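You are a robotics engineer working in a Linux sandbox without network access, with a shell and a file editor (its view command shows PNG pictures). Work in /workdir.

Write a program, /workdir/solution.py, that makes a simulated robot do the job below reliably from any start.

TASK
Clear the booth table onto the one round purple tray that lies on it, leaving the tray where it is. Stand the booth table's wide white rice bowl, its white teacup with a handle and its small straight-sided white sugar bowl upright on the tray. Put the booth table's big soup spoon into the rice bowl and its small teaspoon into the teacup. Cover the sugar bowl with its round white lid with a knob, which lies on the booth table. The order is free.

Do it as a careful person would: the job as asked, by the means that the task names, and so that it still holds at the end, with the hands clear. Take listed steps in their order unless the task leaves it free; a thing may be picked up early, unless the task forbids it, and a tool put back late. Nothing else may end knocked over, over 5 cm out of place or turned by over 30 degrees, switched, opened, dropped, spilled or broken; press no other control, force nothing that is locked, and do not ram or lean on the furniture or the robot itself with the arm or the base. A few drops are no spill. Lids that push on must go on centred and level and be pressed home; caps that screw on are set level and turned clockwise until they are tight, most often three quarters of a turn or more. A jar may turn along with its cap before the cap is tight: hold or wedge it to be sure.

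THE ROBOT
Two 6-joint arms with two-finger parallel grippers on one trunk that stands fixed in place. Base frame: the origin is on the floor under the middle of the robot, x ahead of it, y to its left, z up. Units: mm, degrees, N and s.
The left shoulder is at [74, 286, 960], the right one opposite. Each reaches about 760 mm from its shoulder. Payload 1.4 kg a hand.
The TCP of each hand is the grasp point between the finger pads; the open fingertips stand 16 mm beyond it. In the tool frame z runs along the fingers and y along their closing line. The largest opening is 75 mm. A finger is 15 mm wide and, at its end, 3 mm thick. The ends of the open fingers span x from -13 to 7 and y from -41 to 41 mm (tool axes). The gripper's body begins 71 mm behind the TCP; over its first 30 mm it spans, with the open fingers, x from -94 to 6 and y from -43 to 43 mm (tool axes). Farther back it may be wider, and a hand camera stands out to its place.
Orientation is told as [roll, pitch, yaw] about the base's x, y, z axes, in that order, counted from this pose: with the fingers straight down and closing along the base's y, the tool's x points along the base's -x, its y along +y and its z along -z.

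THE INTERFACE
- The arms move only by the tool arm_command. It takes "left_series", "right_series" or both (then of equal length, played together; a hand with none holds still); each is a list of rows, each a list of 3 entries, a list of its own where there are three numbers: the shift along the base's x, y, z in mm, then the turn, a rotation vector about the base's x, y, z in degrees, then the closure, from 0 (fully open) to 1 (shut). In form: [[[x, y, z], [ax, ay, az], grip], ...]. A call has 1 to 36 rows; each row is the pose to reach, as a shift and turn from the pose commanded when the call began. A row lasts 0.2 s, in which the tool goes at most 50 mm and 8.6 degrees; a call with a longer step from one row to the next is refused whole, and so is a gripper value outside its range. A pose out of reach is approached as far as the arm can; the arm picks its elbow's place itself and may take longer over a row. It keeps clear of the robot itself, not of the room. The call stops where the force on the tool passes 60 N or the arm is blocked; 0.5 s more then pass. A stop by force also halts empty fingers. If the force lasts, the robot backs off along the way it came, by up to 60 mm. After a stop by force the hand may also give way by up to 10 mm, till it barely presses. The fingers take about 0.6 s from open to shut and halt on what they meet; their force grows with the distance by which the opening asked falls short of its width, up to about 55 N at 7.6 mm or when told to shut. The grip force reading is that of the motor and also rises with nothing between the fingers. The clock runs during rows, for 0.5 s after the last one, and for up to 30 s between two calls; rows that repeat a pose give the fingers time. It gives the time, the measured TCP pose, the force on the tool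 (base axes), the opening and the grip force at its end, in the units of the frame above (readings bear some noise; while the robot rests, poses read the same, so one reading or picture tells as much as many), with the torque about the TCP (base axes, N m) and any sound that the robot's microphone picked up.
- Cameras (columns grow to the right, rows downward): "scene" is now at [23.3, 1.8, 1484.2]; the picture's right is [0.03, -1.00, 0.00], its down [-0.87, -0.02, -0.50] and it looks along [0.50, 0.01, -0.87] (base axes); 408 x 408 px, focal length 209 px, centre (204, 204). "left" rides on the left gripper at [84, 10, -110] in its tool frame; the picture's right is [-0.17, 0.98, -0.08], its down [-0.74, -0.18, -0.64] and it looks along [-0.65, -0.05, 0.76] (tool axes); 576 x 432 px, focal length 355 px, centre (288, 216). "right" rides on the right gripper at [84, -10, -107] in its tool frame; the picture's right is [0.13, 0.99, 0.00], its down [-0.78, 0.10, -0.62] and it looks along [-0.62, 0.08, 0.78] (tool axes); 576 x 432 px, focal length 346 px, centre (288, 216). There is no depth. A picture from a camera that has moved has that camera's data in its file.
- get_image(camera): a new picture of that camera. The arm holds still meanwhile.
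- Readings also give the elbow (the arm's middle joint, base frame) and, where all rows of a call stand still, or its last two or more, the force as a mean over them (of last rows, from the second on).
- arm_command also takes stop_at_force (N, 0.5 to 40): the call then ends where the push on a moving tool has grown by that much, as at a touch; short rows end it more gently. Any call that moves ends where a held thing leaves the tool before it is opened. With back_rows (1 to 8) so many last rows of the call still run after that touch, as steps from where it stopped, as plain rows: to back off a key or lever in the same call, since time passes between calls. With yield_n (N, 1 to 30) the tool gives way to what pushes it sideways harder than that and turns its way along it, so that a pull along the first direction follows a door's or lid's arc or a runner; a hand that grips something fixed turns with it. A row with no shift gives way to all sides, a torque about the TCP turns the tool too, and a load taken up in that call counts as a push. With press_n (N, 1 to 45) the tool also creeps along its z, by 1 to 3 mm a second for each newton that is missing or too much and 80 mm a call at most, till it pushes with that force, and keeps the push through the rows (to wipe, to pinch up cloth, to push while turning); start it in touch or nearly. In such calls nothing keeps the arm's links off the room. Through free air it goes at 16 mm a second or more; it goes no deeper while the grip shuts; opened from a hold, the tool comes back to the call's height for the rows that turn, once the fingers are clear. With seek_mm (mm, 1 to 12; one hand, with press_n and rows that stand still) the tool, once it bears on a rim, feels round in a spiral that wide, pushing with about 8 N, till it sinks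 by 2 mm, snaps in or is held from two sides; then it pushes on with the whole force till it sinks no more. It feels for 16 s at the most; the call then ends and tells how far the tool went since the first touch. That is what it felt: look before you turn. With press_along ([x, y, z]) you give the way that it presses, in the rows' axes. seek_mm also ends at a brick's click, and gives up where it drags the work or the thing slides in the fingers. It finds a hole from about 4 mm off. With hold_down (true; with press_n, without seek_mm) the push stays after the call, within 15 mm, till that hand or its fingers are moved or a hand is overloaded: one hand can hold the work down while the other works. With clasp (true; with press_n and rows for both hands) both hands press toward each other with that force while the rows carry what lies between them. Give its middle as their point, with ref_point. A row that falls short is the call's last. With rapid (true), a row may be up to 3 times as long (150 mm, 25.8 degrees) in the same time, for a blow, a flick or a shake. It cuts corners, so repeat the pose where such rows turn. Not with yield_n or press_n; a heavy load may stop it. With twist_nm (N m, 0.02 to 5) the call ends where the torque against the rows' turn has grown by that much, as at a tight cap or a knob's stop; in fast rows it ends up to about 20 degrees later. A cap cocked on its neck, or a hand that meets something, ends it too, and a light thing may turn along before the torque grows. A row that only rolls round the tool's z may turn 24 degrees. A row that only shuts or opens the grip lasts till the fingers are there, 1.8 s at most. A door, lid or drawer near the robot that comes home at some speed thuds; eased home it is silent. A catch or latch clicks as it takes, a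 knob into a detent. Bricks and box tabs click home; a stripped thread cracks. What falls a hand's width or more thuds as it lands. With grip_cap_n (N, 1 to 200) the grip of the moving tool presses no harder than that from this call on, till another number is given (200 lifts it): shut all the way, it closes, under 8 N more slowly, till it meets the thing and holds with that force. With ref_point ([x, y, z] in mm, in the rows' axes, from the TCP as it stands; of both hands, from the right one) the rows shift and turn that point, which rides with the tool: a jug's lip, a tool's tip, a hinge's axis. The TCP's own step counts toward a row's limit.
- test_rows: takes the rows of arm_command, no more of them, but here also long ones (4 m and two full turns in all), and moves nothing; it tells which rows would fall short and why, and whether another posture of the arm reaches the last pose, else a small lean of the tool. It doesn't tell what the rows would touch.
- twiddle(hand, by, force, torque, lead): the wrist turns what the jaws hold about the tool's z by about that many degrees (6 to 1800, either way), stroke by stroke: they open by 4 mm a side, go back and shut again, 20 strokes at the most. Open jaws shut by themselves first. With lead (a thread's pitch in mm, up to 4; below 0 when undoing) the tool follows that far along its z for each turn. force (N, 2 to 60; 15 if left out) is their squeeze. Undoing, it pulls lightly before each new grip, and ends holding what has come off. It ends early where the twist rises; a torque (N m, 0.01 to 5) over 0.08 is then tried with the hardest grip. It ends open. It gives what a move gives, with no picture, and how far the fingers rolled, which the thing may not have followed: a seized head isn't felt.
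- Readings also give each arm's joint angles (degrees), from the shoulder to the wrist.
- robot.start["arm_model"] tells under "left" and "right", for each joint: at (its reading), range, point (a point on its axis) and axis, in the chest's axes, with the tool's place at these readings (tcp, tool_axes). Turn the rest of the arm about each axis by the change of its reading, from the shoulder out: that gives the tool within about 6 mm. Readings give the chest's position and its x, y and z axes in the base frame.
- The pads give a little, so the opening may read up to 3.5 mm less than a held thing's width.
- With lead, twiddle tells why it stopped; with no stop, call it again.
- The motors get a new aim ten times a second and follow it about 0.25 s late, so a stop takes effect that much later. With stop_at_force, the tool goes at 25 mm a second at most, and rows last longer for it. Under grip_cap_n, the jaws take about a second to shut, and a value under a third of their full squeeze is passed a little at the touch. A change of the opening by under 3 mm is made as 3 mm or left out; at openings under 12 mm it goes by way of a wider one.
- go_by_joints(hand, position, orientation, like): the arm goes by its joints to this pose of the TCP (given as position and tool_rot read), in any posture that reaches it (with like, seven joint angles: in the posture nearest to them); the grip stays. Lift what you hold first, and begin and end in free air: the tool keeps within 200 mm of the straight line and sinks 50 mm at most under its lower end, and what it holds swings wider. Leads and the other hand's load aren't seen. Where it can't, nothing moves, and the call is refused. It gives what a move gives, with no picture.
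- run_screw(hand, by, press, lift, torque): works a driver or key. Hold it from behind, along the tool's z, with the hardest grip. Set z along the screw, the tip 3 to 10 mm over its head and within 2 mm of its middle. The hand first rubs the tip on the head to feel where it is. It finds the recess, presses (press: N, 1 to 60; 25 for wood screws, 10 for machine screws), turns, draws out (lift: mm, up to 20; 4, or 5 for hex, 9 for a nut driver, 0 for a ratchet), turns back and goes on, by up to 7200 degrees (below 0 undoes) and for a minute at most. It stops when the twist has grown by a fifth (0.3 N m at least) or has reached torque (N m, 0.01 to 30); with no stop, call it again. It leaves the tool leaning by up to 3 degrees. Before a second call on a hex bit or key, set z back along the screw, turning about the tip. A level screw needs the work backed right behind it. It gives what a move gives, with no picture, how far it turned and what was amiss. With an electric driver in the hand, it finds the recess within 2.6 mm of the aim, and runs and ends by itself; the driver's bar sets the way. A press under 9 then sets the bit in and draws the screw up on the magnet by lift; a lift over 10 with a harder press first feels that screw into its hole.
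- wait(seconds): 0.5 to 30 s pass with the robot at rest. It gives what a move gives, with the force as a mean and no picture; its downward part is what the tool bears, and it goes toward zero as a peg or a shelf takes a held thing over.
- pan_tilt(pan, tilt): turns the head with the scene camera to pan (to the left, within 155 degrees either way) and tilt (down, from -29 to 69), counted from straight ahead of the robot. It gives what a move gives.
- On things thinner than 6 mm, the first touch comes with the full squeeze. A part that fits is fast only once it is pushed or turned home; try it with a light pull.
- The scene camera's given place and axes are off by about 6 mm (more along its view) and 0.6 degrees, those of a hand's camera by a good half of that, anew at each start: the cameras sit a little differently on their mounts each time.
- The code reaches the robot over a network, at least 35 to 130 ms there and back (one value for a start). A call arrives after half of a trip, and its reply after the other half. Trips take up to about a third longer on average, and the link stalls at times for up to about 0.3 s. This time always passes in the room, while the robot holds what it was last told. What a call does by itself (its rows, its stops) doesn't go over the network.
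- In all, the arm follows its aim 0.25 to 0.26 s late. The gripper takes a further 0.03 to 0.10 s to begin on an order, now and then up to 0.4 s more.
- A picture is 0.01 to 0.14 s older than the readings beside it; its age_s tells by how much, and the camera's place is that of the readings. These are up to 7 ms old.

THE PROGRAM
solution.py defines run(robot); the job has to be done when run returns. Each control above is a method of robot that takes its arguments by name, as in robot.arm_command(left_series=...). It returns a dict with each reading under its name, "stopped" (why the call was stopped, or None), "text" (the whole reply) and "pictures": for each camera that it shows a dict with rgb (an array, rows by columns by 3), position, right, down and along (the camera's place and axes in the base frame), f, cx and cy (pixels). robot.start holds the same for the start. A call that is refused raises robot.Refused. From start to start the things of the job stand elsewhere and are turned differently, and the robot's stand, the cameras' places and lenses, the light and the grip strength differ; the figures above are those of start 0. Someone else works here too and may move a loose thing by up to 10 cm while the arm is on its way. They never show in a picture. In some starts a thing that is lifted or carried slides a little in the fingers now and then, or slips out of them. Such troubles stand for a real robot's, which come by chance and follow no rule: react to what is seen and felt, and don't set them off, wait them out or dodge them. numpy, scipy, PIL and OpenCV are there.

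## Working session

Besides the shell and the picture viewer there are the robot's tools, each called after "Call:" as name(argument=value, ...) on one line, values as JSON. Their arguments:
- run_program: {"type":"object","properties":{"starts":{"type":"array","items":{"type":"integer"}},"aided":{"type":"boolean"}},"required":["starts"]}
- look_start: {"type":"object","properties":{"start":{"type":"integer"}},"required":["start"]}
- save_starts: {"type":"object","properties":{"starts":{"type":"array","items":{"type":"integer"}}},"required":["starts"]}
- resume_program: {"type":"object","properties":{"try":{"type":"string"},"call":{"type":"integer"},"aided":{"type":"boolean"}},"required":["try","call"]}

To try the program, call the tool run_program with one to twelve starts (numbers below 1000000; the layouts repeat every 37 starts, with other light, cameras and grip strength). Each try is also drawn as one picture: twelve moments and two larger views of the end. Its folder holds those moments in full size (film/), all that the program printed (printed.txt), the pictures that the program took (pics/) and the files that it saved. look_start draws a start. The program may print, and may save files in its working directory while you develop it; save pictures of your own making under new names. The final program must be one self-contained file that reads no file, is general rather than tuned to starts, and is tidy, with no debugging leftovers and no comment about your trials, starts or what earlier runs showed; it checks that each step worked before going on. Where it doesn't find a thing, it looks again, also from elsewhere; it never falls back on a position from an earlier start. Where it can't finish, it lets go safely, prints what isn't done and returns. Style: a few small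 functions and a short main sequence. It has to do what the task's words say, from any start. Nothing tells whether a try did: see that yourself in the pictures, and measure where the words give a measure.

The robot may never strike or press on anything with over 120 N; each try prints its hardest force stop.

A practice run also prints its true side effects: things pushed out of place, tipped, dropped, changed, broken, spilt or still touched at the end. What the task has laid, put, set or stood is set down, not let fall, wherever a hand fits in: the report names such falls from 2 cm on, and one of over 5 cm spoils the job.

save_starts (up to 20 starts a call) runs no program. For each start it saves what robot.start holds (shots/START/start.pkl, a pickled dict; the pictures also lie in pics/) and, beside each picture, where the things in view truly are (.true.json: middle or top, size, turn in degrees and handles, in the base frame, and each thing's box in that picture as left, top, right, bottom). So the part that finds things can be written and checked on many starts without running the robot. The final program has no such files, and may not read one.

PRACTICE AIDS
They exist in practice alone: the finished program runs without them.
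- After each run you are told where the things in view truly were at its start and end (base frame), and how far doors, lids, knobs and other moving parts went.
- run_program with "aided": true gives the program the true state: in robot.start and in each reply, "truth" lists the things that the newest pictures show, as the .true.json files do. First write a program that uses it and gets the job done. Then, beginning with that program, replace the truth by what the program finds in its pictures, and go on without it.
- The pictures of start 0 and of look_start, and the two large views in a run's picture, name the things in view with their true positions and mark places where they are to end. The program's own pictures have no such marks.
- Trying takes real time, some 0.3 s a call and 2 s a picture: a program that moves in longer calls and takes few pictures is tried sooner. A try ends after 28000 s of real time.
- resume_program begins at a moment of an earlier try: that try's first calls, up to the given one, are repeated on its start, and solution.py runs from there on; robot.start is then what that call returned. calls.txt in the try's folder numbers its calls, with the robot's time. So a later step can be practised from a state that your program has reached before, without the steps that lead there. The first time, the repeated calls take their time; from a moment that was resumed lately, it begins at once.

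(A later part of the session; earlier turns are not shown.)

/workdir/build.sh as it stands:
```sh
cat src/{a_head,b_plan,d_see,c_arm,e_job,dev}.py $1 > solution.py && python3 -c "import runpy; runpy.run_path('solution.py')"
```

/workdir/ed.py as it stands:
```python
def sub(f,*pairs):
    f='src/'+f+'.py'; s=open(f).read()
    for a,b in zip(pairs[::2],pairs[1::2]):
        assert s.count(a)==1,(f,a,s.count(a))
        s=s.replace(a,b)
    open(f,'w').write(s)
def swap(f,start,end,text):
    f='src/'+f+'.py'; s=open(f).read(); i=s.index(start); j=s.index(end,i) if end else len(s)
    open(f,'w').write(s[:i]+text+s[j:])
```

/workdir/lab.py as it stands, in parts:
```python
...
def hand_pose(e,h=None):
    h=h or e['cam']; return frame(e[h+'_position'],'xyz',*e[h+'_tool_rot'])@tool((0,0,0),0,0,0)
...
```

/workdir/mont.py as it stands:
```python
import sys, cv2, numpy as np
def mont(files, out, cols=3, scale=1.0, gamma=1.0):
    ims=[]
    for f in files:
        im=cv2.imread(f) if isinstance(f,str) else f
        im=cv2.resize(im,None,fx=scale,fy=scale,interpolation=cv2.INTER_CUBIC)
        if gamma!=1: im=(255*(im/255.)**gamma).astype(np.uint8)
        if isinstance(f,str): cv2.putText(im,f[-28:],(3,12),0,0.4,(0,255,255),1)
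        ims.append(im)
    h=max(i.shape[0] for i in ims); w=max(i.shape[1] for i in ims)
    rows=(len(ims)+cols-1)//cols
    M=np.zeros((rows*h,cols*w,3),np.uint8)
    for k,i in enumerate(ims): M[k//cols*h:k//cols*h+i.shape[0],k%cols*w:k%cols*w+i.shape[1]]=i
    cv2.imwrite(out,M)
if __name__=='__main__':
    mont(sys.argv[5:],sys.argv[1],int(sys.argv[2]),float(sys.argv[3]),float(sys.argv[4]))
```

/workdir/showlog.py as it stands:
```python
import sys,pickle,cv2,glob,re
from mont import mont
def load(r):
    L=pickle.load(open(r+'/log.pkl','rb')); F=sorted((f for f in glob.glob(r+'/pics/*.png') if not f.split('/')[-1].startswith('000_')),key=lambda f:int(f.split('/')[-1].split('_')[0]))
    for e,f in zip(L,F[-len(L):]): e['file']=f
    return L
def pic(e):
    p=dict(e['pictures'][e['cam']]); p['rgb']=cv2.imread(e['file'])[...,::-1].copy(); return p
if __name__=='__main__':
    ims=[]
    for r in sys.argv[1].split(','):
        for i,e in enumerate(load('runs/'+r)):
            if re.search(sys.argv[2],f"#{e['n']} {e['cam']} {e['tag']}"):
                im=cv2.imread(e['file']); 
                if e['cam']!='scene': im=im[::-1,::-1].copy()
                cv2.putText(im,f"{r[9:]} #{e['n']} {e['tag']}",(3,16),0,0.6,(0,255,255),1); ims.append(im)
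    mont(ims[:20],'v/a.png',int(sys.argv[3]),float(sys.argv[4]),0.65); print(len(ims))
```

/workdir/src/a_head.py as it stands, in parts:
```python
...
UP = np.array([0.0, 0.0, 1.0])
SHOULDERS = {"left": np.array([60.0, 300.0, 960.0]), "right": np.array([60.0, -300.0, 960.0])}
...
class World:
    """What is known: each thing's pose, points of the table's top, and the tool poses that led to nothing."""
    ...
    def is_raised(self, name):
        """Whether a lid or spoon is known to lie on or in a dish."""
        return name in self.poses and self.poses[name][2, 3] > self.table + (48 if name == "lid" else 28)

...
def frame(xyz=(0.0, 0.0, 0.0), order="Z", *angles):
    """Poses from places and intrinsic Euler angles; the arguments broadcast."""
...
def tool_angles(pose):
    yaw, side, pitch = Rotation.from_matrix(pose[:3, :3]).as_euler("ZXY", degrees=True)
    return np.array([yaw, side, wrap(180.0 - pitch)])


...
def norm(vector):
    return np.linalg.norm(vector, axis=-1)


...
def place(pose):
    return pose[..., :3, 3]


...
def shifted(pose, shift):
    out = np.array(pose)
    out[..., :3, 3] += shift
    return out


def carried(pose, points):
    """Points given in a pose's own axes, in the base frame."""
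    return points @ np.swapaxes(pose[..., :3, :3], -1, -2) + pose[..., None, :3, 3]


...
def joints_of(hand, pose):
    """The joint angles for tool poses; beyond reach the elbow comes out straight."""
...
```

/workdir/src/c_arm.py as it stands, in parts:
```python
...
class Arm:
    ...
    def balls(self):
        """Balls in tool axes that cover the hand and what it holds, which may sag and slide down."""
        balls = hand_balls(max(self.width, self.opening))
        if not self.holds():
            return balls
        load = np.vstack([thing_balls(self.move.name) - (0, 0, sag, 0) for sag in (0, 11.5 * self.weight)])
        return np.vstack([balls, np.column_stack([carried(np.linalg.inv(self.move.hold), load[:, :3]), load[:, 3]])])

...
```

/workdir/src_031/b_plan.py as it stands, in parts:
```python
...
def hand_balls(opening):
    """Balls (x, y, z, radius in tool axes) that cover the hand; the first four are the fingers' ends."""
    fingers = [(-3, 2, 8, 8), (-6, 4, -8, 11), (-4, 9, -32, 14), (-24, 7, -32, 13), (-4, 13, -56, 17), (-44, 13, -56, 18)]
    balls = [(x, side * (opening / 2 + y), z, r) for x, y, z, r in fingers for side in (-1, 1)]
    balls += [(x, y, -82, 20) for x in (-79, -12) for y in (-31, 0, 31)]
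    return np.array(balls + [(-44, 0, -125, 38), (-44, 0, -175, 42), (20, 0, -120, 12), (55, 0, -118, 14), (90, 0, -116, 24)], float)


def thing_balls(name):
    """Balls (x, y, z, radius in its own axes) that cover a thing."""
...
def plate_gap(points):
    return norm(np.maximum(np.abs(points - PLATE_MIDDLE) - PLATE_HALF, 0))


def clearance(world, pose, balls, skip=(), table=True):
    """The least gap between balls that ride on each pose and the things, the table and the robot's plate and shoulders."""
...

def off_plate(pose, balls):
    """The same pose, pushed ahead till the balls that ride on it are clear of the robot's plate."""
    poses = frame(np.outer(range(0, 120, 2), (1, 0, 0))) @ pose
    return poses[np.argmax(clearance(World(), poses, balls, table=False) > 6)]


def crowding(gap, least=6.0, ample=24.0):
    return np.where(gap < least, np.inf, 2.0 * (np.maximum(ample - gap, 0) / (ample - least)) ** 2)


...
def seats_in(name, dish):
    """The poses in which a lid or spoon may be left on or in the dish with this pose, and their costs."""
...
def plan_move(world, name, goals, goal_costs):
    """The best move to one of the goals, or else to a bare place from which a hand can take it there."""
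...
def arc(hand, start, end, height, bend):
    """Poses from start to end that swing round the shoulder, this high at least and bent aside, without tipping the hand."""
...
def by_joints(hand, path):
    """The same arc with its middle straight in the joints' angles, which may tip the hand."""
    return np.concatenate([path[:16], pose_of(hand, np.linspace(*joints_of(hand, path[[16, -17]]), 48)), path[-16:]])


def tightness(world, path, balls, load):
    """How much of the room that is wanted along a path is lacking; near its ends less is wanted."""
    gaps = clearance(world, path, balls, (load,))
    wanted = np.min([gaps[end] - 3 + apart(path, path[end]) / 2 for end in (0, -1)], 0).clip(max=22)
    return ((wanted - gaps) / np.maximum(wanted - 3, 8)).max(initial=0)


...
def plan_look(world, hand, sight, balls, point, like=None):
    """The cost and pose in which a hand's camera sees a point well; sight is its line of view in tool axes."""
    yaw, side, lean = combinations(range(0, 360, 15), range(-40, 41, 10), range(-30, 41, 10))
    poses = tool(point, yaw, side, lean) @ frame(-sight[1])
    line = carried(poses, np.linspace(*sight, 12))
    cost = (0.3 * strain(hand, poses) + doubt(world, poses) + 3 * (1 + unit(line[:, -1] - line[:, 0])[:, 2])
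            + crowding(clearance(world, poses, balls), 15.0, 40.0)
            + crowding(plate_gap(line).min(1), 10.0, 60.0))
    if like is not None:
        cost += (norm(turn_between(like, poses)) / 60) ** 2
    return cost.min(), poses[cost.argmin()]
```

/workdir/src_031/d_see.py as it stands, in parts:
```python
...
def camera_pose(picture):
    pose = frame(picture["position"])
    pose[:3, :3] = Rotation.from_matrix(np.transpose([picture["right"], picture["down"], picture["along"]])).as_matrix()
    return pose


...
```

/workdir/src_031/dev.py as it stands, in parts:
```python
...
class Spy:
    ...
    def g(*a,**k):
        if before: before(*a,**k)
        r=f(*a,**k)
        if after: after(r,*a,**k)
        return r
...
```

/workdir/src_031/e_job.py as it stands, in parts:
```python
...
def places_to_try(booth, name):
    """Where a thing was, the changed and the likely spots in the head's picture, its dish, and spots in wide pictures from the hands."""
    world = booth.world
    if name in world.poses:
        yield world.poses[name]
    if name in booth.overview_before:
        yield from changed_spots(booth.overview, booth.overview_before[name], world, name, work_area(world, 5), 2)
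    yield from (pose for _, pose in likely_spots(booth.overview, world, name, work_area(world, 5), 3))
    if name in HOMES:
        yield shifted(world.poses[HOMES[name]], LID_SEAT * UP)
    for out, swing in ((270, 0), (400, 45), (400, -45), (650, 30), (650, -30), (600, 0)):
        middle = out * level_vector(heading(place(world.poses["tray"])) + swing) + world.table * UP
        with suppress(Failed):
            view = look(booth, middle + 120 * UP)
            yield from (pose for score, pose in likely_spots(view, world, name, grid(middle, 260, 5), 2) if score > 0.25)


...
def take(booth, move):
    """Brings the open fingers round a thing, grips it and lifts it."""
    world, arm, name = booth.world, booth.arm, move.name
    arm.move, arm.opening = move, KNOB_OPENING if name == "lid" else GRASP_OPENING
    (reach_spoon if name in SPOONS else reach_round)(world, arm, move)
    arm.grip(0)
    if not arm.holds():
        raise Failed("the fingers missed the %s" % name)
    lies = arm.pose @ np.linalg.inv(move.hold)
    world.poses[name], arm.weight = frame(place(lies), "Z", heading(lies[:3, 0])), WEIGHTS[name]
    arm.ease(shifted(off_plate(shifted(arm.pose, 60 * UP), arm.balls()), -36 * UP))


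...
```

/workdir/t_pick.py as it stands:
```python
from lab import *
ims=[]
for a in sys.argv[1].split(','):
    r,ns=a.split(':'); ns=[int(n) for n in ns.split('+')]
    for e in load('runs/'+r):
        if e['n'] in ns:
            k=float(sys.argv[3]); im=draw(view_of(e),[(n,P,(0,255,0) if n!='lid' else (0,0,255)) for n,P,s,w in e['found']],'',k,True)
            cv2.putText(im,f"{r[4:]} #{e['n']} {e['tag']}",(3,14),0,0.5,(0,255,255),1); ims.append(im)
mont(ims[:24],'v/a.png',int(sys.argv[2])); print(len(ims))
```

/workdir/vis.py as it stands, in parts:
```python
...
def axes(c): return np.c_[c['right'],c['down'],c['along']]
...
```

```bash
cd /workdir && grep "^#" runs/032_start187/trace.txt | awk '$2>=142' | grep -v survey | cut -c1-130 | head -70; python3 t_pick.py 032_start191:200+224+230+270+272+321 3 1.0
```

```text
#   142 observe teaspoon 0.53 [187.4 192.1 764.9] yaw 150 tilt [0.1 0.2] 
# 142 MOVE teaspoon right 2.8  [-30.1   0.  -14. ] [-36.8  25.8  47.1]
#   144 observe teacup 0.80 [ 733.9 -237.2  791.2] yaw -164 tilt [ 2.  -0.5] 
#   146 observe teaspoon 0.53 [189.3 191.1 763.6] yaw 150 tilt [0.4 0.7] 
#   148 observe teaspoon 0.50 [192.3 193.5 762.4] yaw 150 tilt [1.1 1.9] 
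# 155    touch True [ 3.2  1.2 -0.2]
#   156 gripped 7.7 teaspoon 0.00 [195.2 195.2 764.1] yaw 150 tilt [0.4 0.8] 
#   158 unmoved 4 teacup 0.73 [ 729.5 -236.8  791.2] yaw 0 tilt [0. 0.] 
# 158 Failed: no clear way for the right hand
# 167    touch True [-0.8  1.8 -0.8]
#   178 observe teaspoon 0.51 [181.9 201.2 755.8] yaw 158 tilt [0.1 0.2] 
# 178 MOVE teaspoon right 5.0  [-21.9   0.  -14. ] [ 66.8 -25.8  47.1]
#   181 observe teacup 0.77 [ 734.8 -235.1  789.6] yaw -164 tilt [ 2.6 -0.8] 
#   183 observe teaspoon 0.53 [188.9 194.3 762.7] yaw 150 tilt [0.5 0.8] 
#   185 observe teaspoon 0.54 [193.6 196.4 756.4] yaw 150 tilt [-0.2 -0.4] 
# 192    touch True [ 3.7 -0.9  0.6]
#   193 gripped 7.0 teaspoon 0.00 [199.3 198.5 764.4] yaw 151 tilt [0.8 1.8] 
#   195 unmoved 5 teacup 0.74 [ 729.8 -235.   789.5] yaw 0 tilt [0. 0.] 
# 195 Failed: no clear way for the right hand
# 205    touch True [-1.7  1.2 -0. ]
#   216 observe teaspoon 0.46 [185.4 204.3 753.9] yaw 158 tilt [-0. -0.] 
# 216 MOVE teaspoon right 5.5  [158.5   0.   38. ] [113.8 -32.2 -30.7]
#   219 observe teacup 0.81 [ 734.6 -236.4  789. ] yaw -164 tilt [ 1.4 -0.9] 
#   221 observe teaspoon 0.60 [190.4 197.2 763.1] yaw 152 tilt [-0.2 -0.4] 
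#   223 observe teaspoon 0.52 [172.8 204.2 756.4] yaw 152 tilt [1.1 2.1] 
# 229    touch True [ 0.  -0.1  4.4]
# 236    touch True [ 0.5 -0.1 -0.8]
#   237 gripped 8.0 teaspoon 0.00 [193.3 191.3 767.2] yaw 152 tilt [-0.9  0.7] 
#   239 unmoved 4 teacup 0.75 [ 730.1 -235.7  789. ] yaw 0 tilt [0. 0.] 
# 239 Failed: no clear way for the right hand
# 248    touch True [-0.   1.1  0.1]
#   259 observe teaspoon 0.49 [202.6 180.7 766.4] yaw 158 tilt [-0.2 -0.4] 
# 259 MOVE teaspoon right 5.7  [157.9   0.   30. ] [-113.2   25.8  -31.1]
#   262 observe teacup 0.83 [ 732.  -235.2  793.6] yaw -163 tilt [1.7 1. ] 
#   265 observe teaspoon 0.54 [194.4 194.3 766.2] yaw 151 tilt [-1.  -1.9] 
#   267 observe teaspoon 0.50 [183.3 193.9 751. ] yaw 150 tilt [0.6 1. ] 
# 274    touch True [ 1.2 -0.6 -0.5]
#   275 gripped 7.7 teaspoon 0.00 [202.1 185.  765.7] yaw 151 tilt [-0.7  0.7] 
#   277 unmoved 4 teacup 0.75 [ 728.5 -234.8  793.6] yaw 0 tilt [0. 0.] 
#   280 unmoved 5 teacup 0.64 [ 728.2 -234.5  793.6] yaw 0 tilt [0. 0.] 
# 292    touch True [ 4.2  0.  -8.6]
#   297 observe teacup 0.82 [ 734.  -239.3  792.1] yaw -163 tilt [1.2 0.6] 
#   297 observe teaspoon 0.37 [ 728.7 -208.9  819.3] yaw -82 tilt [45.9  2.8] 
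#   302 observe soup spoon 0.57 [601.6 231.5 755.8] yaw 67 tilt [ 0.3 -0.1] 
# 302 MOVE soup spoon left 3.8  [-112.7    0.   -14. ] [-90.2  45.2  40.5]
#   304 observe rice bowl 0.76 [701.2 -12.7 781. ] yaw 30 tilt [-4.6  2.7] 
#   306 observe soup spoon 0.54 [600.5 236.2 751.1] yaw 68 tilt [-0.3  0.1] 
#   308 observe soup spoon 0.53 [598.  238.4 750.7] yaw 68 tilt [ 0.8 -0.3] 
# 314    touch True [1.9 0.2 3.9]
#   315 gripped 9.4 soup spoon 0.00 [597.4 240.5 755. ] yaw 68 tilt [0.6 0.3] 
#   317 unmoved 4 rice bowl 0.63 [698.3 -10.3 780.9] yaw 0 tilt [0. 0.] 
#   319 unmoved 66 rice bowl 0.27 [696.5 -76.7 780.9] yaw 0 tilt [0. 0.] 
# 332    touch True [ 2.6 -1.4 -7.2]
#   337 observe rice bowl 0.80 [701.7  -7.5 774.6] yaw 30 tilt [-3.8  3.1] 
#   337 observe soup spoon 0.48 [674.7 -49.6 794.6] yaw 49 tilt [-25.6  18.4] 
#   342 observe lid 0.74 [ 658.4 -133.9  839.8] yaw 0 tilt [0.3 2.9] 
#   344 observe rice bowl 0.79 [706.   -4.2 790.9] yaw 30 tilt [3.3 0.6] 
#   344 observe soup spoon 0.46 [675.5 -43.7 808.9] yaw 46 tilt [-20.6  18.3] 
#   347 observe teacup 0.82 [ 733.7 -236.8  792.2] yaw -163 tilt [1.3 0.4] 
#   347 observe teaspoon 0.37 [ 728.3 -206.6  819.1] yaw -81 tilt [46.1  3.2] 
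6
```

View /workdir/v/a.png

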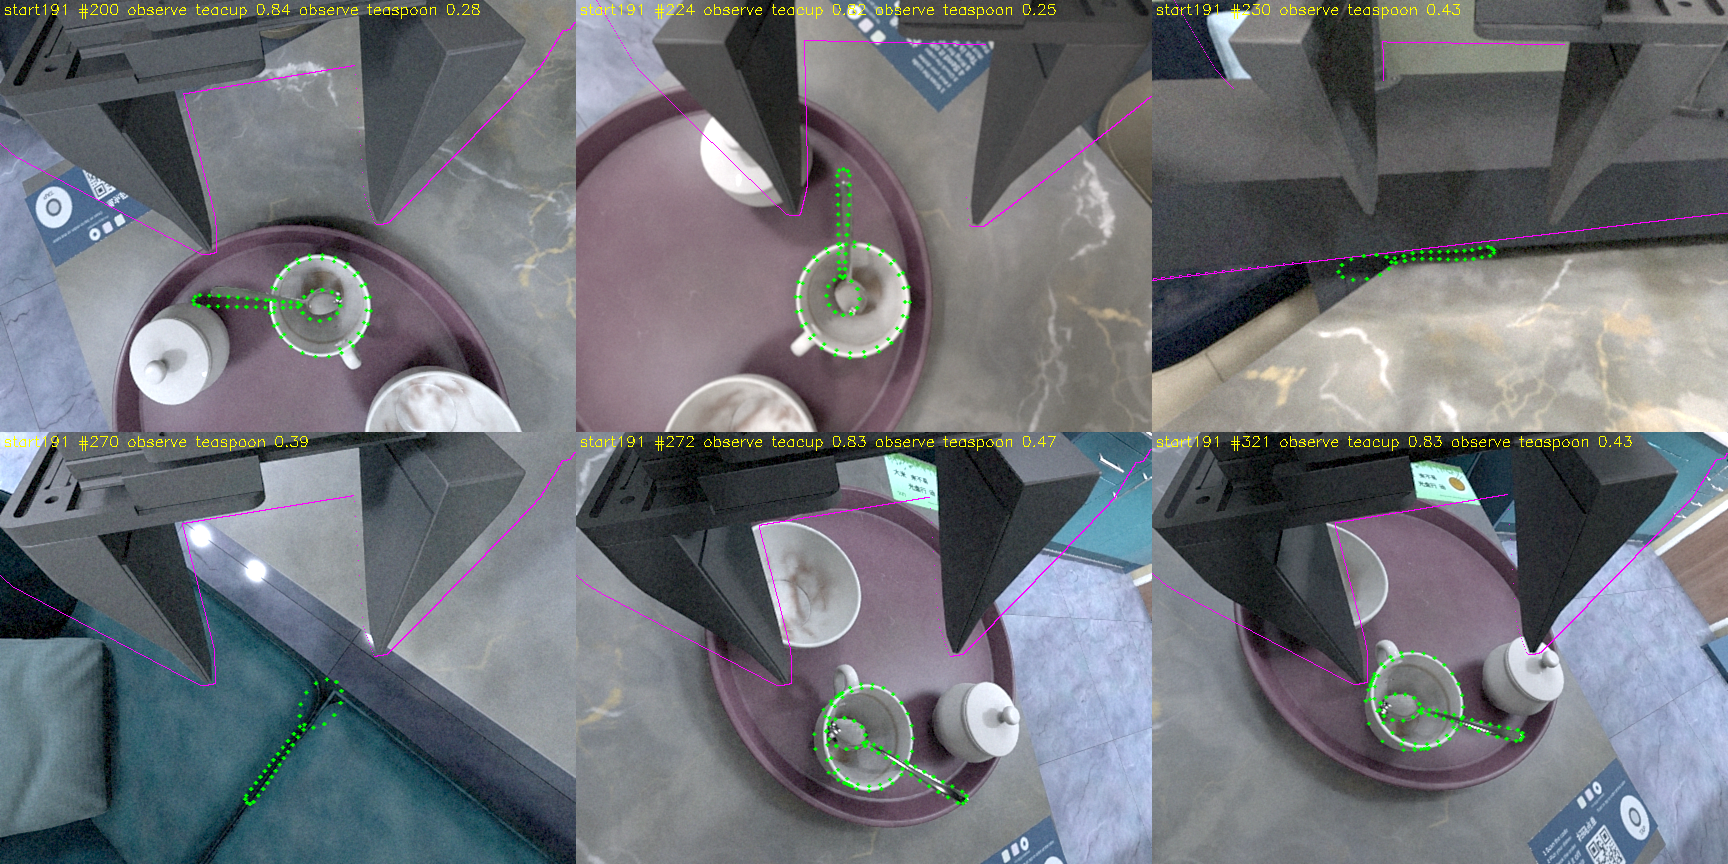

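```bash
cd /workdir && cat > t_187.py <<'E'
from lab import *
w=World({'tray':frame((775,-108,757)),'sugar bowl':frame((660,-134,761)),'lid':frame((660,-134,819)),'teacup':frame((733.9,-237.2,761),'Z',-164),'rice bowl':frame((710,-4,761)),'teaspoon':frame((189,191,757),'Z',150),'soup spoon':frame((601,231,757),'Z',67)})
m=plan_move(w,'teaspoon',*seats_in('teaspoon',w.poses['teacup']))
print(m.hand,m.cost,tool_angles(w.poses['teaspoon']@m.grasp),tool_angles(m.goal@m.hold))
load_=thing_balls('teaspoon'); balls=np.vstack([hand_balls(8),np.column_stack([carried(np.linalg.inv(m.hold),load_[:,:3]),load_[:,3]])])
s=shifted(off_plate(shifted(w.poses['teaspoon']@m.grasp,60*UP),balls),-36*UP); e=shifted(m.goal@m.hold,70*UP)
print(place(s),place(e),joints_of('right',np.array([s,e])))
for h in (800,900,950,1000,1100):
    p=arc('right',s,e,h,0); q=by_joints('right',p)
    print(h,tightness(w,p,balls,'teaspoon'),clearance(w,p,balls,('teaspoon',))[::4]); print('  ',tightness(w,q,balls,'teaspoon'),clearance(w,q,balls,('teaspoon',))[::4])
p=arc('right',s,e,950,0)
P=carried(p,balls[:,:3]); g=plate_gap(P)-16-balls[:,3]; print(g.min(1)[::4],g.argmin(1)[::4]); g=norm(P-SHOULDERS['left'])-110-balls[:,3]; print(g.min(1)[::4],g.argmin(1)[::4]); print(place(p)[::4])
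E
python3 t_187.py
```

```text
right 2.8258121167654813 [-30.   0. -14.] [-36.8  25.8  47.1]
[279.5 168.7 798.4] [ 738.7 -286.2  941.9] [[ 55.7  69.9  40.2  71.   14.  -85.6]
 [  1.8  68.6  20.7  39.7 -13.  -43.8]]
800 2.237320285190154 [  8.8   8.6   8.5   8.3   8.2  37.6  40.8  43.4  48.2  52.7  57.7  63.5  33.7   3.5 -20.5  12.3  28.   28.   28.   28. ]
   2.3125591218305552 [  8.8   8.6   8.5   8.3   8.2  34.3  34.5  35.4  37.2  40.1  44.3  38.5  14.1  -1.9 -21.9  19.3  28.   28.   28.   28. ]
900 1.4535891487966672 [  8.8   6.5   3.1   6.5  19.7  47.1  87.3 118.3 114.2 110.1 106.7  95.1  63.3  23.8  -5.6  12.5  28.   28.   28.   28. ]
   1.9013454782205157 [  8.8   6.5   3.1   6.5  19.7  52.9 101.4 109.7 103.   97.4  93.1  70.1  39.   10.3 -13.3  18.2  28.   28.   28.   28. ]
950 1.180815012797256 [  8.8   4.8   6.3  36.8  59.   67.8  90.1 128.5 149.3 142.3 135.3 117.5  82.7  38.5   8.7  15.   36.1  34.   31.8  29.6]
   1.180815012797256 [  8.8   4.8   6.3  36.8  59.   70.2 100.9 144.9 140.  131.  123.2  88.3  59.6  23.1   1.8  17.6  36.1  34.   31.8  29.6]
1000 1.1210481119159845 [  8.8   3.1  24.6  64.4 101.5 106.6 108.2 128.4 166.4 192.3 185.3 165.2 130.7  84.8  58.7  57.1  80.4  70.6  55.1  39.6]
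   1.1210481119159845 [  8.8   3.1  24.6  64.4 101.5 106.1 114.5 141.2 179.7 183.6 168.9 137.5 109.7  70.7  53.4  54.7  80.4  70.6  55.1  39.6]
1100 1.1808150127972523 [  8.8   6.   64.6 101.7  39.2  69.2  93.5 124.5 127.2 119.9 114.3 109.9 237.1 201.7 172.9 162.1 166.  125.2  90.7  59.6]
   1.1808150127972523 [  8.8   6.   64.6 101.7  39.2  86.3 125.5 167.5 190.7 195.5 191.3 173.7 159.5 136.8 133.3 146.5 166.  125.2  90.7  59.6]
[  8.8   4.8   6.3  36.8  65.5  67.8  90.1 128.5 172.7 217.7 257.1 282.6 309.8 337.5 368.4 397.9 421.4 420.8 420.3 423.8] [29 29 29 29 29 29 29 29 29 29 22 22 22 22 22 22 22 22 22 22]
[ 64.4  63.4  63.3  53.7  59.   97.9 141.  188.7 223.2 260.5 301.9 348.  397.4 449.4 506.  564.6 611.7 611.7 611.7 614.6] [22 22 29 29 29 29 29 29 22 22 22 22 22 22 22 22 22 22 22 22]
[[ 279.5  168.7  798.4]
 [ 277.8  165.1  838.8]
 [ 272.8  154.3  879.3]
 [ 262.6  132.5  919.7]
 [ 251.2  107.9  950. ]
 [ 291.4   92.4  950. ]
 [ 333.    76.5  950. ]
 [ 379.1   62.3  950. ]
 [ 424.5   42.4  949.3]
 [ 466.4   15.   950. ]
 [ 509.3  -15.3  950. ]
 [ 553.6  -49.3  950. ]
 [ 595.3  -89.1  950. ]
 [ 633.7 -134.6  950. ]
 [ 672.1 -184.8  950. ]
 [ 705.8 -240.9  950. ]
 [ 730.7 -286.4  950. ]
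 [ 730.7 -286.4  947.8]
 [ 730.7 -286.4  945.7]
 [ 734.7 -286.3  943.5]]
```

```bash
cd /workdir && cat > e39.py <<'E'
from ed import *
sub('b_plan','def off_plate(pose, balls):','def off_plate(pose, balls, room=6.0):','table=False) > 6)]','table=False) > room)]',
'''"""The cost and pose in which a hand's camera sees a point well; sight is its line of view in tool axes."""''',
'''"""The cost and pose in which a hand's camera sees a point well, and from elsewhere than where it has failed.
    Sight is its line of view in tool axes."""''',
'''            + crowding(plate_gap(line).min(1), 10.0, 60.0))
''','''            + crowding(plate_gap(line).min(1), 10.0, 60.0)
            + sum(0.5 * np.exp(-(norm(line[:, 0] - carried(pose, sight)[0]) / 70) ** 2) for pose in world.failed))
''')
sub('e_job','shifted(arm.pose, 60 * UP), arm.balls()), -36','shifted(arm.pose, 60 * UP), arm.balls(), 16.0), -36',
'''        yield world.poses[name]
''','''        yield from [world.poses[name]] * (3 if world.is_raised(name) else 1)
''')
E
python3 e39.py && bash build.sh && sed -i 's/60\*UP),balls)/60*UP),balls,16)/' t_187.py && python3 t_187.py | head -14 && cat > t_look.py <<'E'
from lab import *
import pickle
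e=[e for e in load('runs/032_start191') if e['n']==200][0]
mount=np.linalg.inv(hand_pose(e))@camera_pose(e['pictures'][e['cam']]); sight=carried(mount,np.array([(0,0,0),(0,-65,283)]))
for pt in ((532,-26,805),(720,-240,815),(700,100,815)):
  w=World({'tray':frame((666,-11,741))}); pt=np.array(pt,float)
  for k in range(5):
    c,p,h=min((plan_look(w,h,sight,hand_balls(75),pt)+(h,) for h in SHOULDERS),key=lambda a:a[0]); print(h,'%.2f'%c,carried(p,sight)[0]-pt,tool_angles(p)); w.failed.append(p)
  print()
E
python3 t_look.py
```

```text
right 2.8258121167654813 [-30.   0. -14.] [-36.8  25.8  47.1]
[289.5 168.7 798.4] [ 738.7 -286.2  941.9] [[ 54.8  73.2  33.6  74.5  13.9 -84.6]
 [  1.8  68.6  20.7  39.7 -13.  -43.8]]
800 2.307412906503957 [ 18.2  18.1  18.   17.9  17.8  37.6  40.8  44.3  47.8  52.7  57.7  63.5  31.7   1.5 -20.5  13.   28.   28.   28.   28. ]
   2.338520986543355 [ 18.2  18.1  18.   17.9  17.8  34.2  34.3  35.1  36.8  39.7  44.   37.   11.6  -2.  -22.4  20.   28.   28.   28.   28. ]
900 1.4535891487966852 [ 18.2  14.7   9.5  11.6  23.7  53.   92.6 118.8 114.2 110.1 106.7  93.5  61.1  21.6  -5.6  13.2  28.   28.   28.   28. ]
   1.9165853714507708 [ 18.2  14.7   9.5  11.6  23.7  59.5 107.7 109.2 102.3  96.7  92.5  66.7  37.7   9.1 -13.5  18.9  28.   28.   28.   28. ]
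950 0.8473954323360909 [ 18.2  13.   11.4  38.3  65.8  69.8  94.1 132.2 150.  142.3 135.3 115.9  80.3  36.8   8.7  15.6  36.1  34.   31.8  29.6]
   1.074414166245686 [ 18.2  13.   11.4  38.3  65.8  72.6 103.8 147.6 139.5 130.4 122.6  85.6  57.6  21.1   1.6  18.1  36.1  34.   31.8  29.6]
1000 0.7300718803906276 [ 18.2   9.5  27.9  72.9 105.1 106.9 110.1 130.8 167.8 192.3 185.3 164.3 128.5  83.2  58.7  57.2  80.4  70.6  55.1  39.6]
   0.7300718803906276 [ 18.2   9.5  27.9  72.9 105.1 107.  117.5 145.1 183.7 183.  165.7 135.3 107.8  69.   53.2  54.8  80.4  70.6  55.1  39.6]
1100 0.659694883308939 [ 18.2  11.2  73.  106.   47.6  71.8  97.2 128.  126.  119.1 113.7 109.5 233.2 200.7 172.6 162.2 166.  125.2  90.7  59.6]
   0.659694883308939 [ 18.2  11.2  73.  106.   47.6  89.9 128.2 170.2 188.3 193.3 187.4 170.8 157.1 135.2 132.7 146.3 166.  125.2  90.7  59.6]
[ 18.2  13.   11.4  38.3  65.8  69.8  94.1 132.2 176.2 219.5 257.8 282.4 312.  339.  369.3 398.2 421.4 420.8 420.3 423.8] [29 29 29 29 29 29 29 29 29 29 22 22 22 22 22 22 22 22 22 22]
right 0.04 [ -7.2 -45.1 286.7] [-90.   0. -30.]
left 0.13 [-24.1  52.5 284.6] [-150.   10.  -20.]
left 0.32 [-102.   -30.3  270.2] [ 75. -20. -10.]
right 0.43 [  13.  -134.5  257. ] [135. -20.   0.]
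left 0.53 [-116.3   90.1  250.3] [ 30. -30. -10.]

right 0.31 [-112.9  -16.5  267. ] [-105.   20.  -30.]
right 0.57 [ -90.1 -116.3  250.3] [120. -30. -10.]
right 0.79 [-141.7  104.3  231. ] [-90.  30.   0.]
right 0.89 [-181.    -5.3  227. ] [ 90. -40. -20.]
right 1.21 [-184.7 -113.5  193.2] [ 60. -30.  20.]

left 0.24 [-106.    42.2  267. ] [-135.   20.  -30.]
left 0.47 [-136.2  -55.7  250.3] [ 90. -30. -10.]
right 0.74 [ -85.9 -159.5  227. ] [150. -40. -20.]
left 0.79 [-70.6 161.2 231. ] [-120.   30.    0.]
left 0.93 [-161.    89.9  224.3] [ 75. -40. -30.]
```

Call:
run_program(starts=[197,198,199,200,201,202,203,204,205,206,207,208])

```text
start 197: the program ran to its end; ended at 538 s after 247 calls; force stops 0; side effects: none; picture: runs/033_start197/film.png
truly, at the start (base frame, mm): used rice bowl middle [466.0, -274.0, 788.0], turned 65.0 degrees; tray top [757.0, -111.0, 762.0], turned 44.0 degrees; used teacup middle [355.0, -21.0, 789.0], turned 2.0 degrees; sugar bowl middle [408.0, -132.0, 791.0], turned -29.0 degrees; sugar bowl lid middle [580.0, -374.0, 777.0], turned 39.0 degrees; used soup spoon middle [566.0, 243.0, 768.0], turned -93.0 degrees; teaspoon middle [302.0, 92.0, 765.0], turned 4.0 degrees; ordering sticker middle [581.0, -404.0, 759.0], turned -46.0 degrees
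truly, at the end (base frame, mm): used rice bowl middle [655.0, -24.0, 792.0], turned 84.0 degrees; tray top [757.0, -111.0, 762.0], turned 44.0 degrees; used teacup middle [756.0, -242.0, 793.0], turned -38.0 degrees; sugar bowl middle [650.0, -169.0, 795.0], turned -59.0 degrees; sugar bowl lid middle [650.0, -169.0, 838.0], turned 38.0 degrees; used soup spoon middle [672.0, 21.0, 816.0], turned -110.0 degrees; teaspoon middle [769.0, -213.0, 817.0], turned -138.0 degrees; bamboo caddy middle [-62.0, 831.0, 778.0], turned 39.0 degrees
A step failed: the sugar bowl is not where it should be.

start 198: the program ran to its end; ended at 561 s after 261 calls; force stops 0; side effects: none; picture: runs/033_start198/film.png
truly, at the start (base frame, mm): used rice bowl middle [429.0, -106.0, 770.0], turned 56.0 degrees; tray top [685.0, 83.0, 744.0], turned -135.0 degrees; used teacup middle [304.0, 36.0, 771.0], turned -123.0 degrees; sugar bowl middle [392.0, 141.0, 773.0], turned -46.0 degrees; sugar bowl lid middle [569.0, -222.0, 759.0], turned 51.0 degrees; used soup spoon middle [521.0, 336.0, 749.0], turned -147.0 degrees; teaspoon middle [223.0, 314.0, 747.0], turned -18.0 degrees; ordering sticker middle [576.0, -252.0, 740.0], turned -34.0 degrees
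truly, at the end (base frame, mm): used rice bowl middle [629.0, 193.0, 774.0], turned 85.0 degrees; tray top [685.0, 83.0, 744.0], turned -135.0 degrees; used teacup middle [656.0, -48.0, 775.0], turned -164.0 degrees; sugar bowl middle [552.0, 54.0, 777.0], turned -43.0 degrees; sugar bowl lid middle [552.0, 53.0, 820.0], turned 50.0 degrees; used soup spoon middle [667.0, 223.0, 798.0], turned -139.0 degrees; teaspoon middle [695.0, -29.0, 799.0], turned -151.0 degrees

start 199: the program ran to its end; ended at 550 s after 246 calls; force stops 0; side effects: none; picture: runs/033_start199/film.png
truly, at the start (base frame, mm): used rice bowl middle [418.0, 142.0, 780.0], turned 131.0 degrees; tray top [739.0, 15.0, 754.0], turned 31.0 degrees; used teacup middle [427.0, -72.0, 781.0], turned -41.0 degrees; sugar bowl middle [519.0, -167.0, 782.0], turned 121.0 degrees; used soup spoon middle [503.0, 343.0, 759.0], turned -110.0 degrees; teaspoon middle [309.0, 34.0, 757.0], turned 88.0 degrees
truly, at the end (base frame, mm): used rice bowl middle [737.0, 144.0, 784.0], turned 115.0 degrees; tray top [739.0, 15.0, 754.0], turned 31.0 degrees; used teacup middle [624.0, 29.0, 785.0], turned -47.0 degrees; sugar bowl middle [663.0, -91.0, 786.0], turned 91.0 degrees; sugar bowl lid middle [664.0, -92.0, 830.0], turned 46.0 degrees; used soup spoon middle [758.0, 189.0, 808.0], turned -111.0 degrees; teaspoon middle [641.0, 17.0, 809.0], turned 133.0 degrees
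A step failed: the sugar bowl is not where it should be.

start 200: the program ran to its end; ended at 697 s after 335 calls; force stops 0; side effects: none; picture: runs/033_start200/film.png
truly, at the start (base frame, mm): used rice bowl middle [257.0, -549.0, 781.0], turned -75.0 degrees; tray top [555.0, -727.0, 755.0], turned -9.0 degrees; used teacup middle [408.0, -307.0, 782.0], turned 76.0 degrees; sugar bowl middle [269.0, -337.0, 783.0], turned -105.0 degrees; used soup spoon middle [564.0, -278.0, 760.0], turned 168.0 degrees; teaspoon middle [345.0, -129.0, 758.0], turned -29.0 degrees; silk rose middle [399.0, 590.0, 860.0], turned -2.0 degrees; bud vase middle [394.0, 589.0, 819.0], turned 0.0 degrees; bamboo caddy middle [513.0, 595.0, 771.0], turned 0.0 degrees
truly, at the end (base frame, mm): used rice bowl middle [602.0, -611.0, 785.0], turned -37.0 degrees; tray top [555.0, -727.0, 755.0], turned -9.0 degrees; used teacup middle [443.0, -794.0, 786.0], turned 9.0 degrees; sugar bowl middle [451.0, -646.0, 787.0], turned -147.0 degrees; sugar bowl lid middle [451.0, -647.0, 831.0], turned -1.0 degrees; used soup spoon middle [634.0, -573.0, 808.0], turned -124.0 degrees; teaspoon middle [445.0, -824.0, 809.0], turned 115.0 degrees; silk rose middle [399.0, 590.0, 860.0], turned -2.0 degrees; bud vase middle [394.0, 589.0, 819.0], turned 0.0 degrees; bamboo caddy middle [513.0, 595.0, 771.0], turned 0.0 degrees; napkin box middle [533.0, 650.0, 781.0], turned 1.0 degrees; table number middle [641.0, 630.0, 819.0], turned 90.0 degrees
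A step failed: the lid does not lie in the sugar bowl's rim.
A step failed: the soup spoon is not where it should be.

start 201: the program ran to its end; ended at 506 s after 235 calls; force stops 0; side effects: none; picture: runs/033_start201/film.png
truly, at the start (base frame, mm): used rice bowl middle [508.0, -174.0, 787.0], turned -16.0 degrees; tray top [750.0, 33.0, 761.0], turned 63.0 degrees; used teacup middle [384.0, 120.0, 788.0], turned 136.0 degrees; sugar bowl middle [413.0, -54.0, 790.0], turned 175.0 degrees; sugar bowl lid middle [630.0, -269.0, 776.0], turned 45.0 degrees; used soup spoon middle [517.0, 256.0, 767.0], turned 151.0 degrees; teaspoon middle [257.0, 170.0, 765.0], turned 59.0 degrees
truly, at the end (base frame, mm): used rice bowl middle [747.0, 158.0, 791.0], turned -21.0 degrees; tray top [750.0, 33.0, 761.0], turned 63.0 degrees; used teacup middle [620.0, 42.0, 792.0], turned -120.0 degrees; sugar bowl middle [650.0, -70.0, 794.0], turned 177.0 degrees; sugar bowl lid middle [649.0, -70.0, 837.0], turned 45.0 degrees; used soup spoon middle [742.0, 110.0, 815.0], turned 81.0 degrees; teaspoon middle [645.0, 26.0, 817.0], turned 114.0 degrees

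start 202: the program ran to its end; ended at 491 s after 230 calls; force stops 0; side effects: none; picture: runs/033_start202/film.png
truly, at the start (base frame, mm): used rice bowl middle [410.0, 132.0, 771.0], turned 41.0 degrees; tray top [694.0, -65.0, 745.0], turned 29.0 degrees; used teacup middle [453.0, -209.0, 772.0], turned 79.0 degrees; sugar bowl middle [238.0, -24.0, 773.0], turned 149.0 degrees; sugar bowl lid middle [536.0, -326.0, 759.0], turned 41.0 degrees; used soup spoon middle [516.0, 239.0, 750.0], turned 144.0 degrees; teaspoon middle [306.0, 59.0, 748.0], turned 154.0 degrees; ordering sticker middle [539.0, -357.0, 741.0], turned -43.0 degrees
truly, at the end (base frame, mm): used rice bowl middle [599.0, 34.0, 775.0], turned 40.0 degrees; tray top [694.0, -65.0, 745.0], turned 29.0 degrees; used teacup middle [689.0, -163.0, 776.0], turned 80.0 degrees; sugar bowl middle [584.0, -119.0, 777.0], turned 99.0 degrees; sugar bowl lid middle [584.0, -119.0, 821.0], turned 41.0 degrees; used soup spoon middle [610.0, -13.0, 798.0], turned 108.0 degrees; teaspoon middle [715.0, -159.0, 799.0], turned -146.0 degrees

start 203: the program ran to its end; ended at 544 s after 257 calls; force stops 0; side effects: none; picture: runs/033_start203/film.png
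truly, at the start (base frame, mm): used rice bowl middle [421.0, 232.0, 778.0], turned 151.0 degrees; tray top [732.0, 92.0, 752.0], turned 48.0 degrees; used teacup middle [401.0, 3.0, 779.0], turned 76.0 degrees; sugar bowl middle [504.0, -100.0, 780.0], turned -10.0 degrees; sugar bowl lid middle [626.0, -211.0, 766.0], turned 47.0 degrees; used soup spoon middle [471.0, 408.0, 757.0], turned -33.0 degrees; teaspoon middle [234.0, 338.0, 755.0], turned 13.0 degrees
truly, at the end (base frame, mm): used rice bowl middle [705.0, 210.0, 782.0], turned 166.0 degrees; tray top [732.0, 92.0, 752.0], turned 48.0 degrees; used teacup middle [618.0, 100.0, 783.0], turned 51.0 degrees; sugar bowl middle [655.0, -14.0, 784.0], turned -1.0 degrees; sugar bowl lid middle [655.0, -13.0, 828.0], turned 47.0 degrees; used soup spoon middle [702.0, 260.0, 806.0], turned -80.0 degrees; teaspoon middle [642.0, 94.0, 806.0], turned -169.0 degrees

start 204: the program ran to its end; ended at 1038 s after 468 calls; force stops 0; side effects: used soup spoon was let fall 2 cm into its place; picture: runs/033_start204/film.png
truly, at the start (base frame, mm): used rice bowl middle [507.0, -229.0, 782.0], turned 44.0 degrees; tray top [763.0, -45.0, 756.0], turned 48.0 degrees; used teacup middle [454.0, 78.0, 783.0], turned -2.0 degrees; sugar bowl middle [423.0, -132.0, 785.0], turned -53.0 degrees; sugar bowl lid middle [627.0, -312.0, 771.0], turned 45.0 degrees; used soup spoon middle [306.0, 186.0, 762.0], turned -128.0 degrees
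truly, at the end (base frame, mm): used rice bowl middle [744.0, -175.0, 786.0], turned 47.0 degrees; tray top [763.0, -45.0, 756.0], turned 48.0 degrees; used teacup middle [686.0, 52.0, 787.0], turned 3.0 degrees; sugar bowl middle [649.0, -68.0, 789.0], turned -54.0 degrees; sugar bowl lid middle [650.0, -68.0, 832.0], turned 44.0 degrees; used soup spoon middle [768.0, -217.0, 810.0], turned 116.0 degrees; teaspoon middle [667.0, 20.0, 811.0], turned 71.0 degrees; bamboo caddy middle [-142.0, 816.0, 772.0], turned 45.0 degrees
A step failed: the teacup has moved.
  !! 224 ['stopped in row 3 (left hand): the held thing left the tool; the commanded pose is now the measured one']
A step failed: the left arm stopped: stopped in row 3 (left hand): the held thing left the tool; the commanded pose is now the measured one.
A step failed: the teacup has moved.
A step failed: the teacup has moved.
A step failed: the soup spoon has moved.
A step failed: the teaspoon is not where it should be.

start 205: the program ran to its end; ended at 722 s after 320 calls; force stops 0; side effects: none; picture: runs/033_start205/film.png
truly, at the start (base frame, mm): used rice bowl middle [182.0, -631.0, 772.0], turned -140.0 degrees; tray top [496.0, -723.0, 746.0], turned -5.0 degrees; used teacup middle [204.0, -477.0, 773.0], turned 80.0 degrees; sugar bowl middle [406.0, -335.0, 774.0], turned -139.0 degrees; sugar bowl lid middle [186.0, -789.0, 760.0], turned -2.0 degrees; used soup spoon middle [516.0, -268.0, 751.0], turned -92.0 degrees; teaspoon middle [347.0, -168.0, 749.0], turned -47.0 degrees; silk rose middle [379.0, 540.0, 851.0], turned -4.0 degrees; bud vase middle [374.0, 539.0, 810.0], turned -2.0 degrees; ordering sticker middle [167.0, -813.0, 742.0],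 turned -87.0 degrees; bamboo caddy middle [494.0, 541.0, 762.0], turned -2.0 degrees; napkin box middle [515.0, 595.0, 774.0], turned -1.0 degrees
truly, at the end (base frame, mm): used rice bowl middle [379.0, -783.0, 776.0], turned -126.0 degrees; tray top [496.0, -723.0, 746.0], turned -5.0 degrees; used teacup middle [545.0, -600.0, 777.0], turned -46.0 degrees; sugar bowl middle [417.0, -634.0, 778.0], turned -138.0 degrees; sugar bowl lid middle [417.0, -633.0, 822.0], turned -5.0 degrees; used soup spoon middle [427.0, -772.0, 799.0], turned -163.0 degrees; silk rose middle [379.0, 540.0, 851.0], turned -4.0 degrees; bud vase middle [374.0, 539.0, 810.0], turned -2.0 degrees; toothpick holder lid middle [570.0, 449.0, 807.0], turned -2.0 degrees; toothpick holder middle [570.0, 449.0, 774.0], turned -2.0 degrees; bamboo caddy middle [494.0, 541.0, 762.0], turned -2.0 degrees; napkin box middle [515.0, 595.0, 774.0], turned -1.0 degrees; table number middle [623.0, 571.0, 810.0], turned 88.0 degrees
  !! 21 ['stopped in row 6 (right hand): the held thing left the tool; the commanded pose is now the measured one']
A step failed: the right arm stopped: stopped in row 6 (right hand): the held thing left the tool; the commanded pose is now the measured one.
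A step failed: the sugar bowl is not where it should be.
A step failed: the teacup is not where it should be.
A step failed: the lid does not lie in the sugar bowl's rim.

start 206: the program ran to its end; ended at 499 s after 229 calls; force stops 0; side effects: none; picture: runs/033_start206/film.png
truly, at the start (base frame, mm): used rice bowl middle [477.0, -222.0, 777.0], turned 148.0 degrees; tray top [763.0, -47.0, 751.0], turned 34.0 degrees; used teacup middle [336.0, -67.0, 778.0], turned 29.0 degrees; sugar bowl middle [399.0, 29.0, 779.0], turned -14.0 degrees; sugar bowl lid middle [617.0, -328.0, 765.0], turned 44.0 degrees; used soup spoon middle [659.0, 196.0, 756.0], turned 32.0 degrees; teaspoon middle [343.0, 152.0, 754.0], turned -169.0 degrees
truly, at the end (base frame, mm): used rice bowl middle [736.0, 76.0, 781.0], turned 146.0 degrees; tray top [763.0, -47.0, 751.0], turned 34.0 degrees; used teacup middle [646.0, -30.0, 782.0], turned -14.0 degrees; sugar bowl middle [682.0, -142.0, 783.0], turned -14.0 degrees; sugar bowl lid middle [683.0, -142.0, 827.0], turned 44.0 degrees; used soup spoon middle [697.0, 47.0, 804.0], turned 33.0 degrees; teaspoon middle [665.0, -33.0, 805.0], turned 170.0 degrees

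start 207: the program ran to its end; ended at 543 s after 257 calls; force stops 0; side effects: none; picture: runs/033_start207/film.png
truly, at the start (base frame, mm): used rice bowl middle [500.0, -213.0, 778.0], turned 25.0 degrees; tray top [752.0, -46.0, 752.0], turned 55.0 degrees; used teacup middle [380.0, -78.0, 779.0], turned -7.0 degrees; sugar bowl middle [406.0, 142.0, 780.0], turned -6.0 degrees; sugar bowl lid middle [637.0, -326.0, 766.0], turned 46.0 degrees; used soup spoon middle [478.0, 313.0, 757.0], turned -100.0 degrees; teaspoon middle [246.0, 212.0, 755.0], turned 58.0 degrees
truly, at the end (base frame, mm): used rice bowl middle [658.0, 34.0, 782.0], turned 81.0 degrees; tray top [752.0, -46.0, 752.0], turned 55.0 degrees; used teacup middle [748.0, -180.0, 783.0], turned -23.0 degrees; sugar bowl middle [631.0, -97.0, 784.0], turned -6.0 degrees; sugar bowl lid middle [631.0, -97.0, 828.0], turned 46.0 degrees; used soup spoon middle [685.0, 74.0, 805.0], turned -122.0 degrees; teaspoon middle [743.0, -145.0, 806.0], turned -102.0 degrees

start 208: the program ran to its end; ended at 601 s after 279 calls; force stops 0; side effects: none; picture: runs/033_start208/film.png
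truly, at the start (base frame, mm): used rice bowl middle [468.0, 70.0, 790.0], turned 112.0 degrees; tray top [763.0, -92.0, 764.0], turned -153.0 degrees; used teacup middle [339.0, -45.0, 791.0], turned 127.0 degrees; sugar bowl middle [489.0, -245.0, 792.0], turned -55.0 degrees; sugar bowl lid middle [595.0, -356.0, 778.0], turned 39.0 degrees; used soup spoon middle [531.0, 188.0, 769.0], turned -9.0 degrees; teaspoon middle [282.0, 104.0, 767.0], turned 176.0 degrees
truly, at the end (base frame, mm): used rice bowl middle [689.0, 3.0, 794.0], turned 106.0 degrees; tray top [763.0, -92.0, 764.0], turned -153.0 degrees; used teacup middle [717.0, -213.0, 795.0], turned 75.0 degrees; sugar bowl middle [633.0, -132.0, 796.0], turned -58.0 degrees; sugar bowl lid middle [634.0, -133.0, 840.0], turned 39.0 degrees; used soup spoon middle [652.0, -28.0, 817.0], turned 37.0 degrees; teaspoon middle [722.0, -193.0, 818.0], turned -114.0 degrees; bamboo caddy middle [-61.0, 841.0, 780.0], turned 39.0 degrees
  !! 162 ['stopped in row 7 (right hand): the held thing left the tool; the commanded pose is now the measured one']
A step failed: the right arm stopped: stopped in row 7 (right hand): the held thing left the tool; the commanded pose is now the measured one.
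A step failed: the fingers missed the soup spoon.
```

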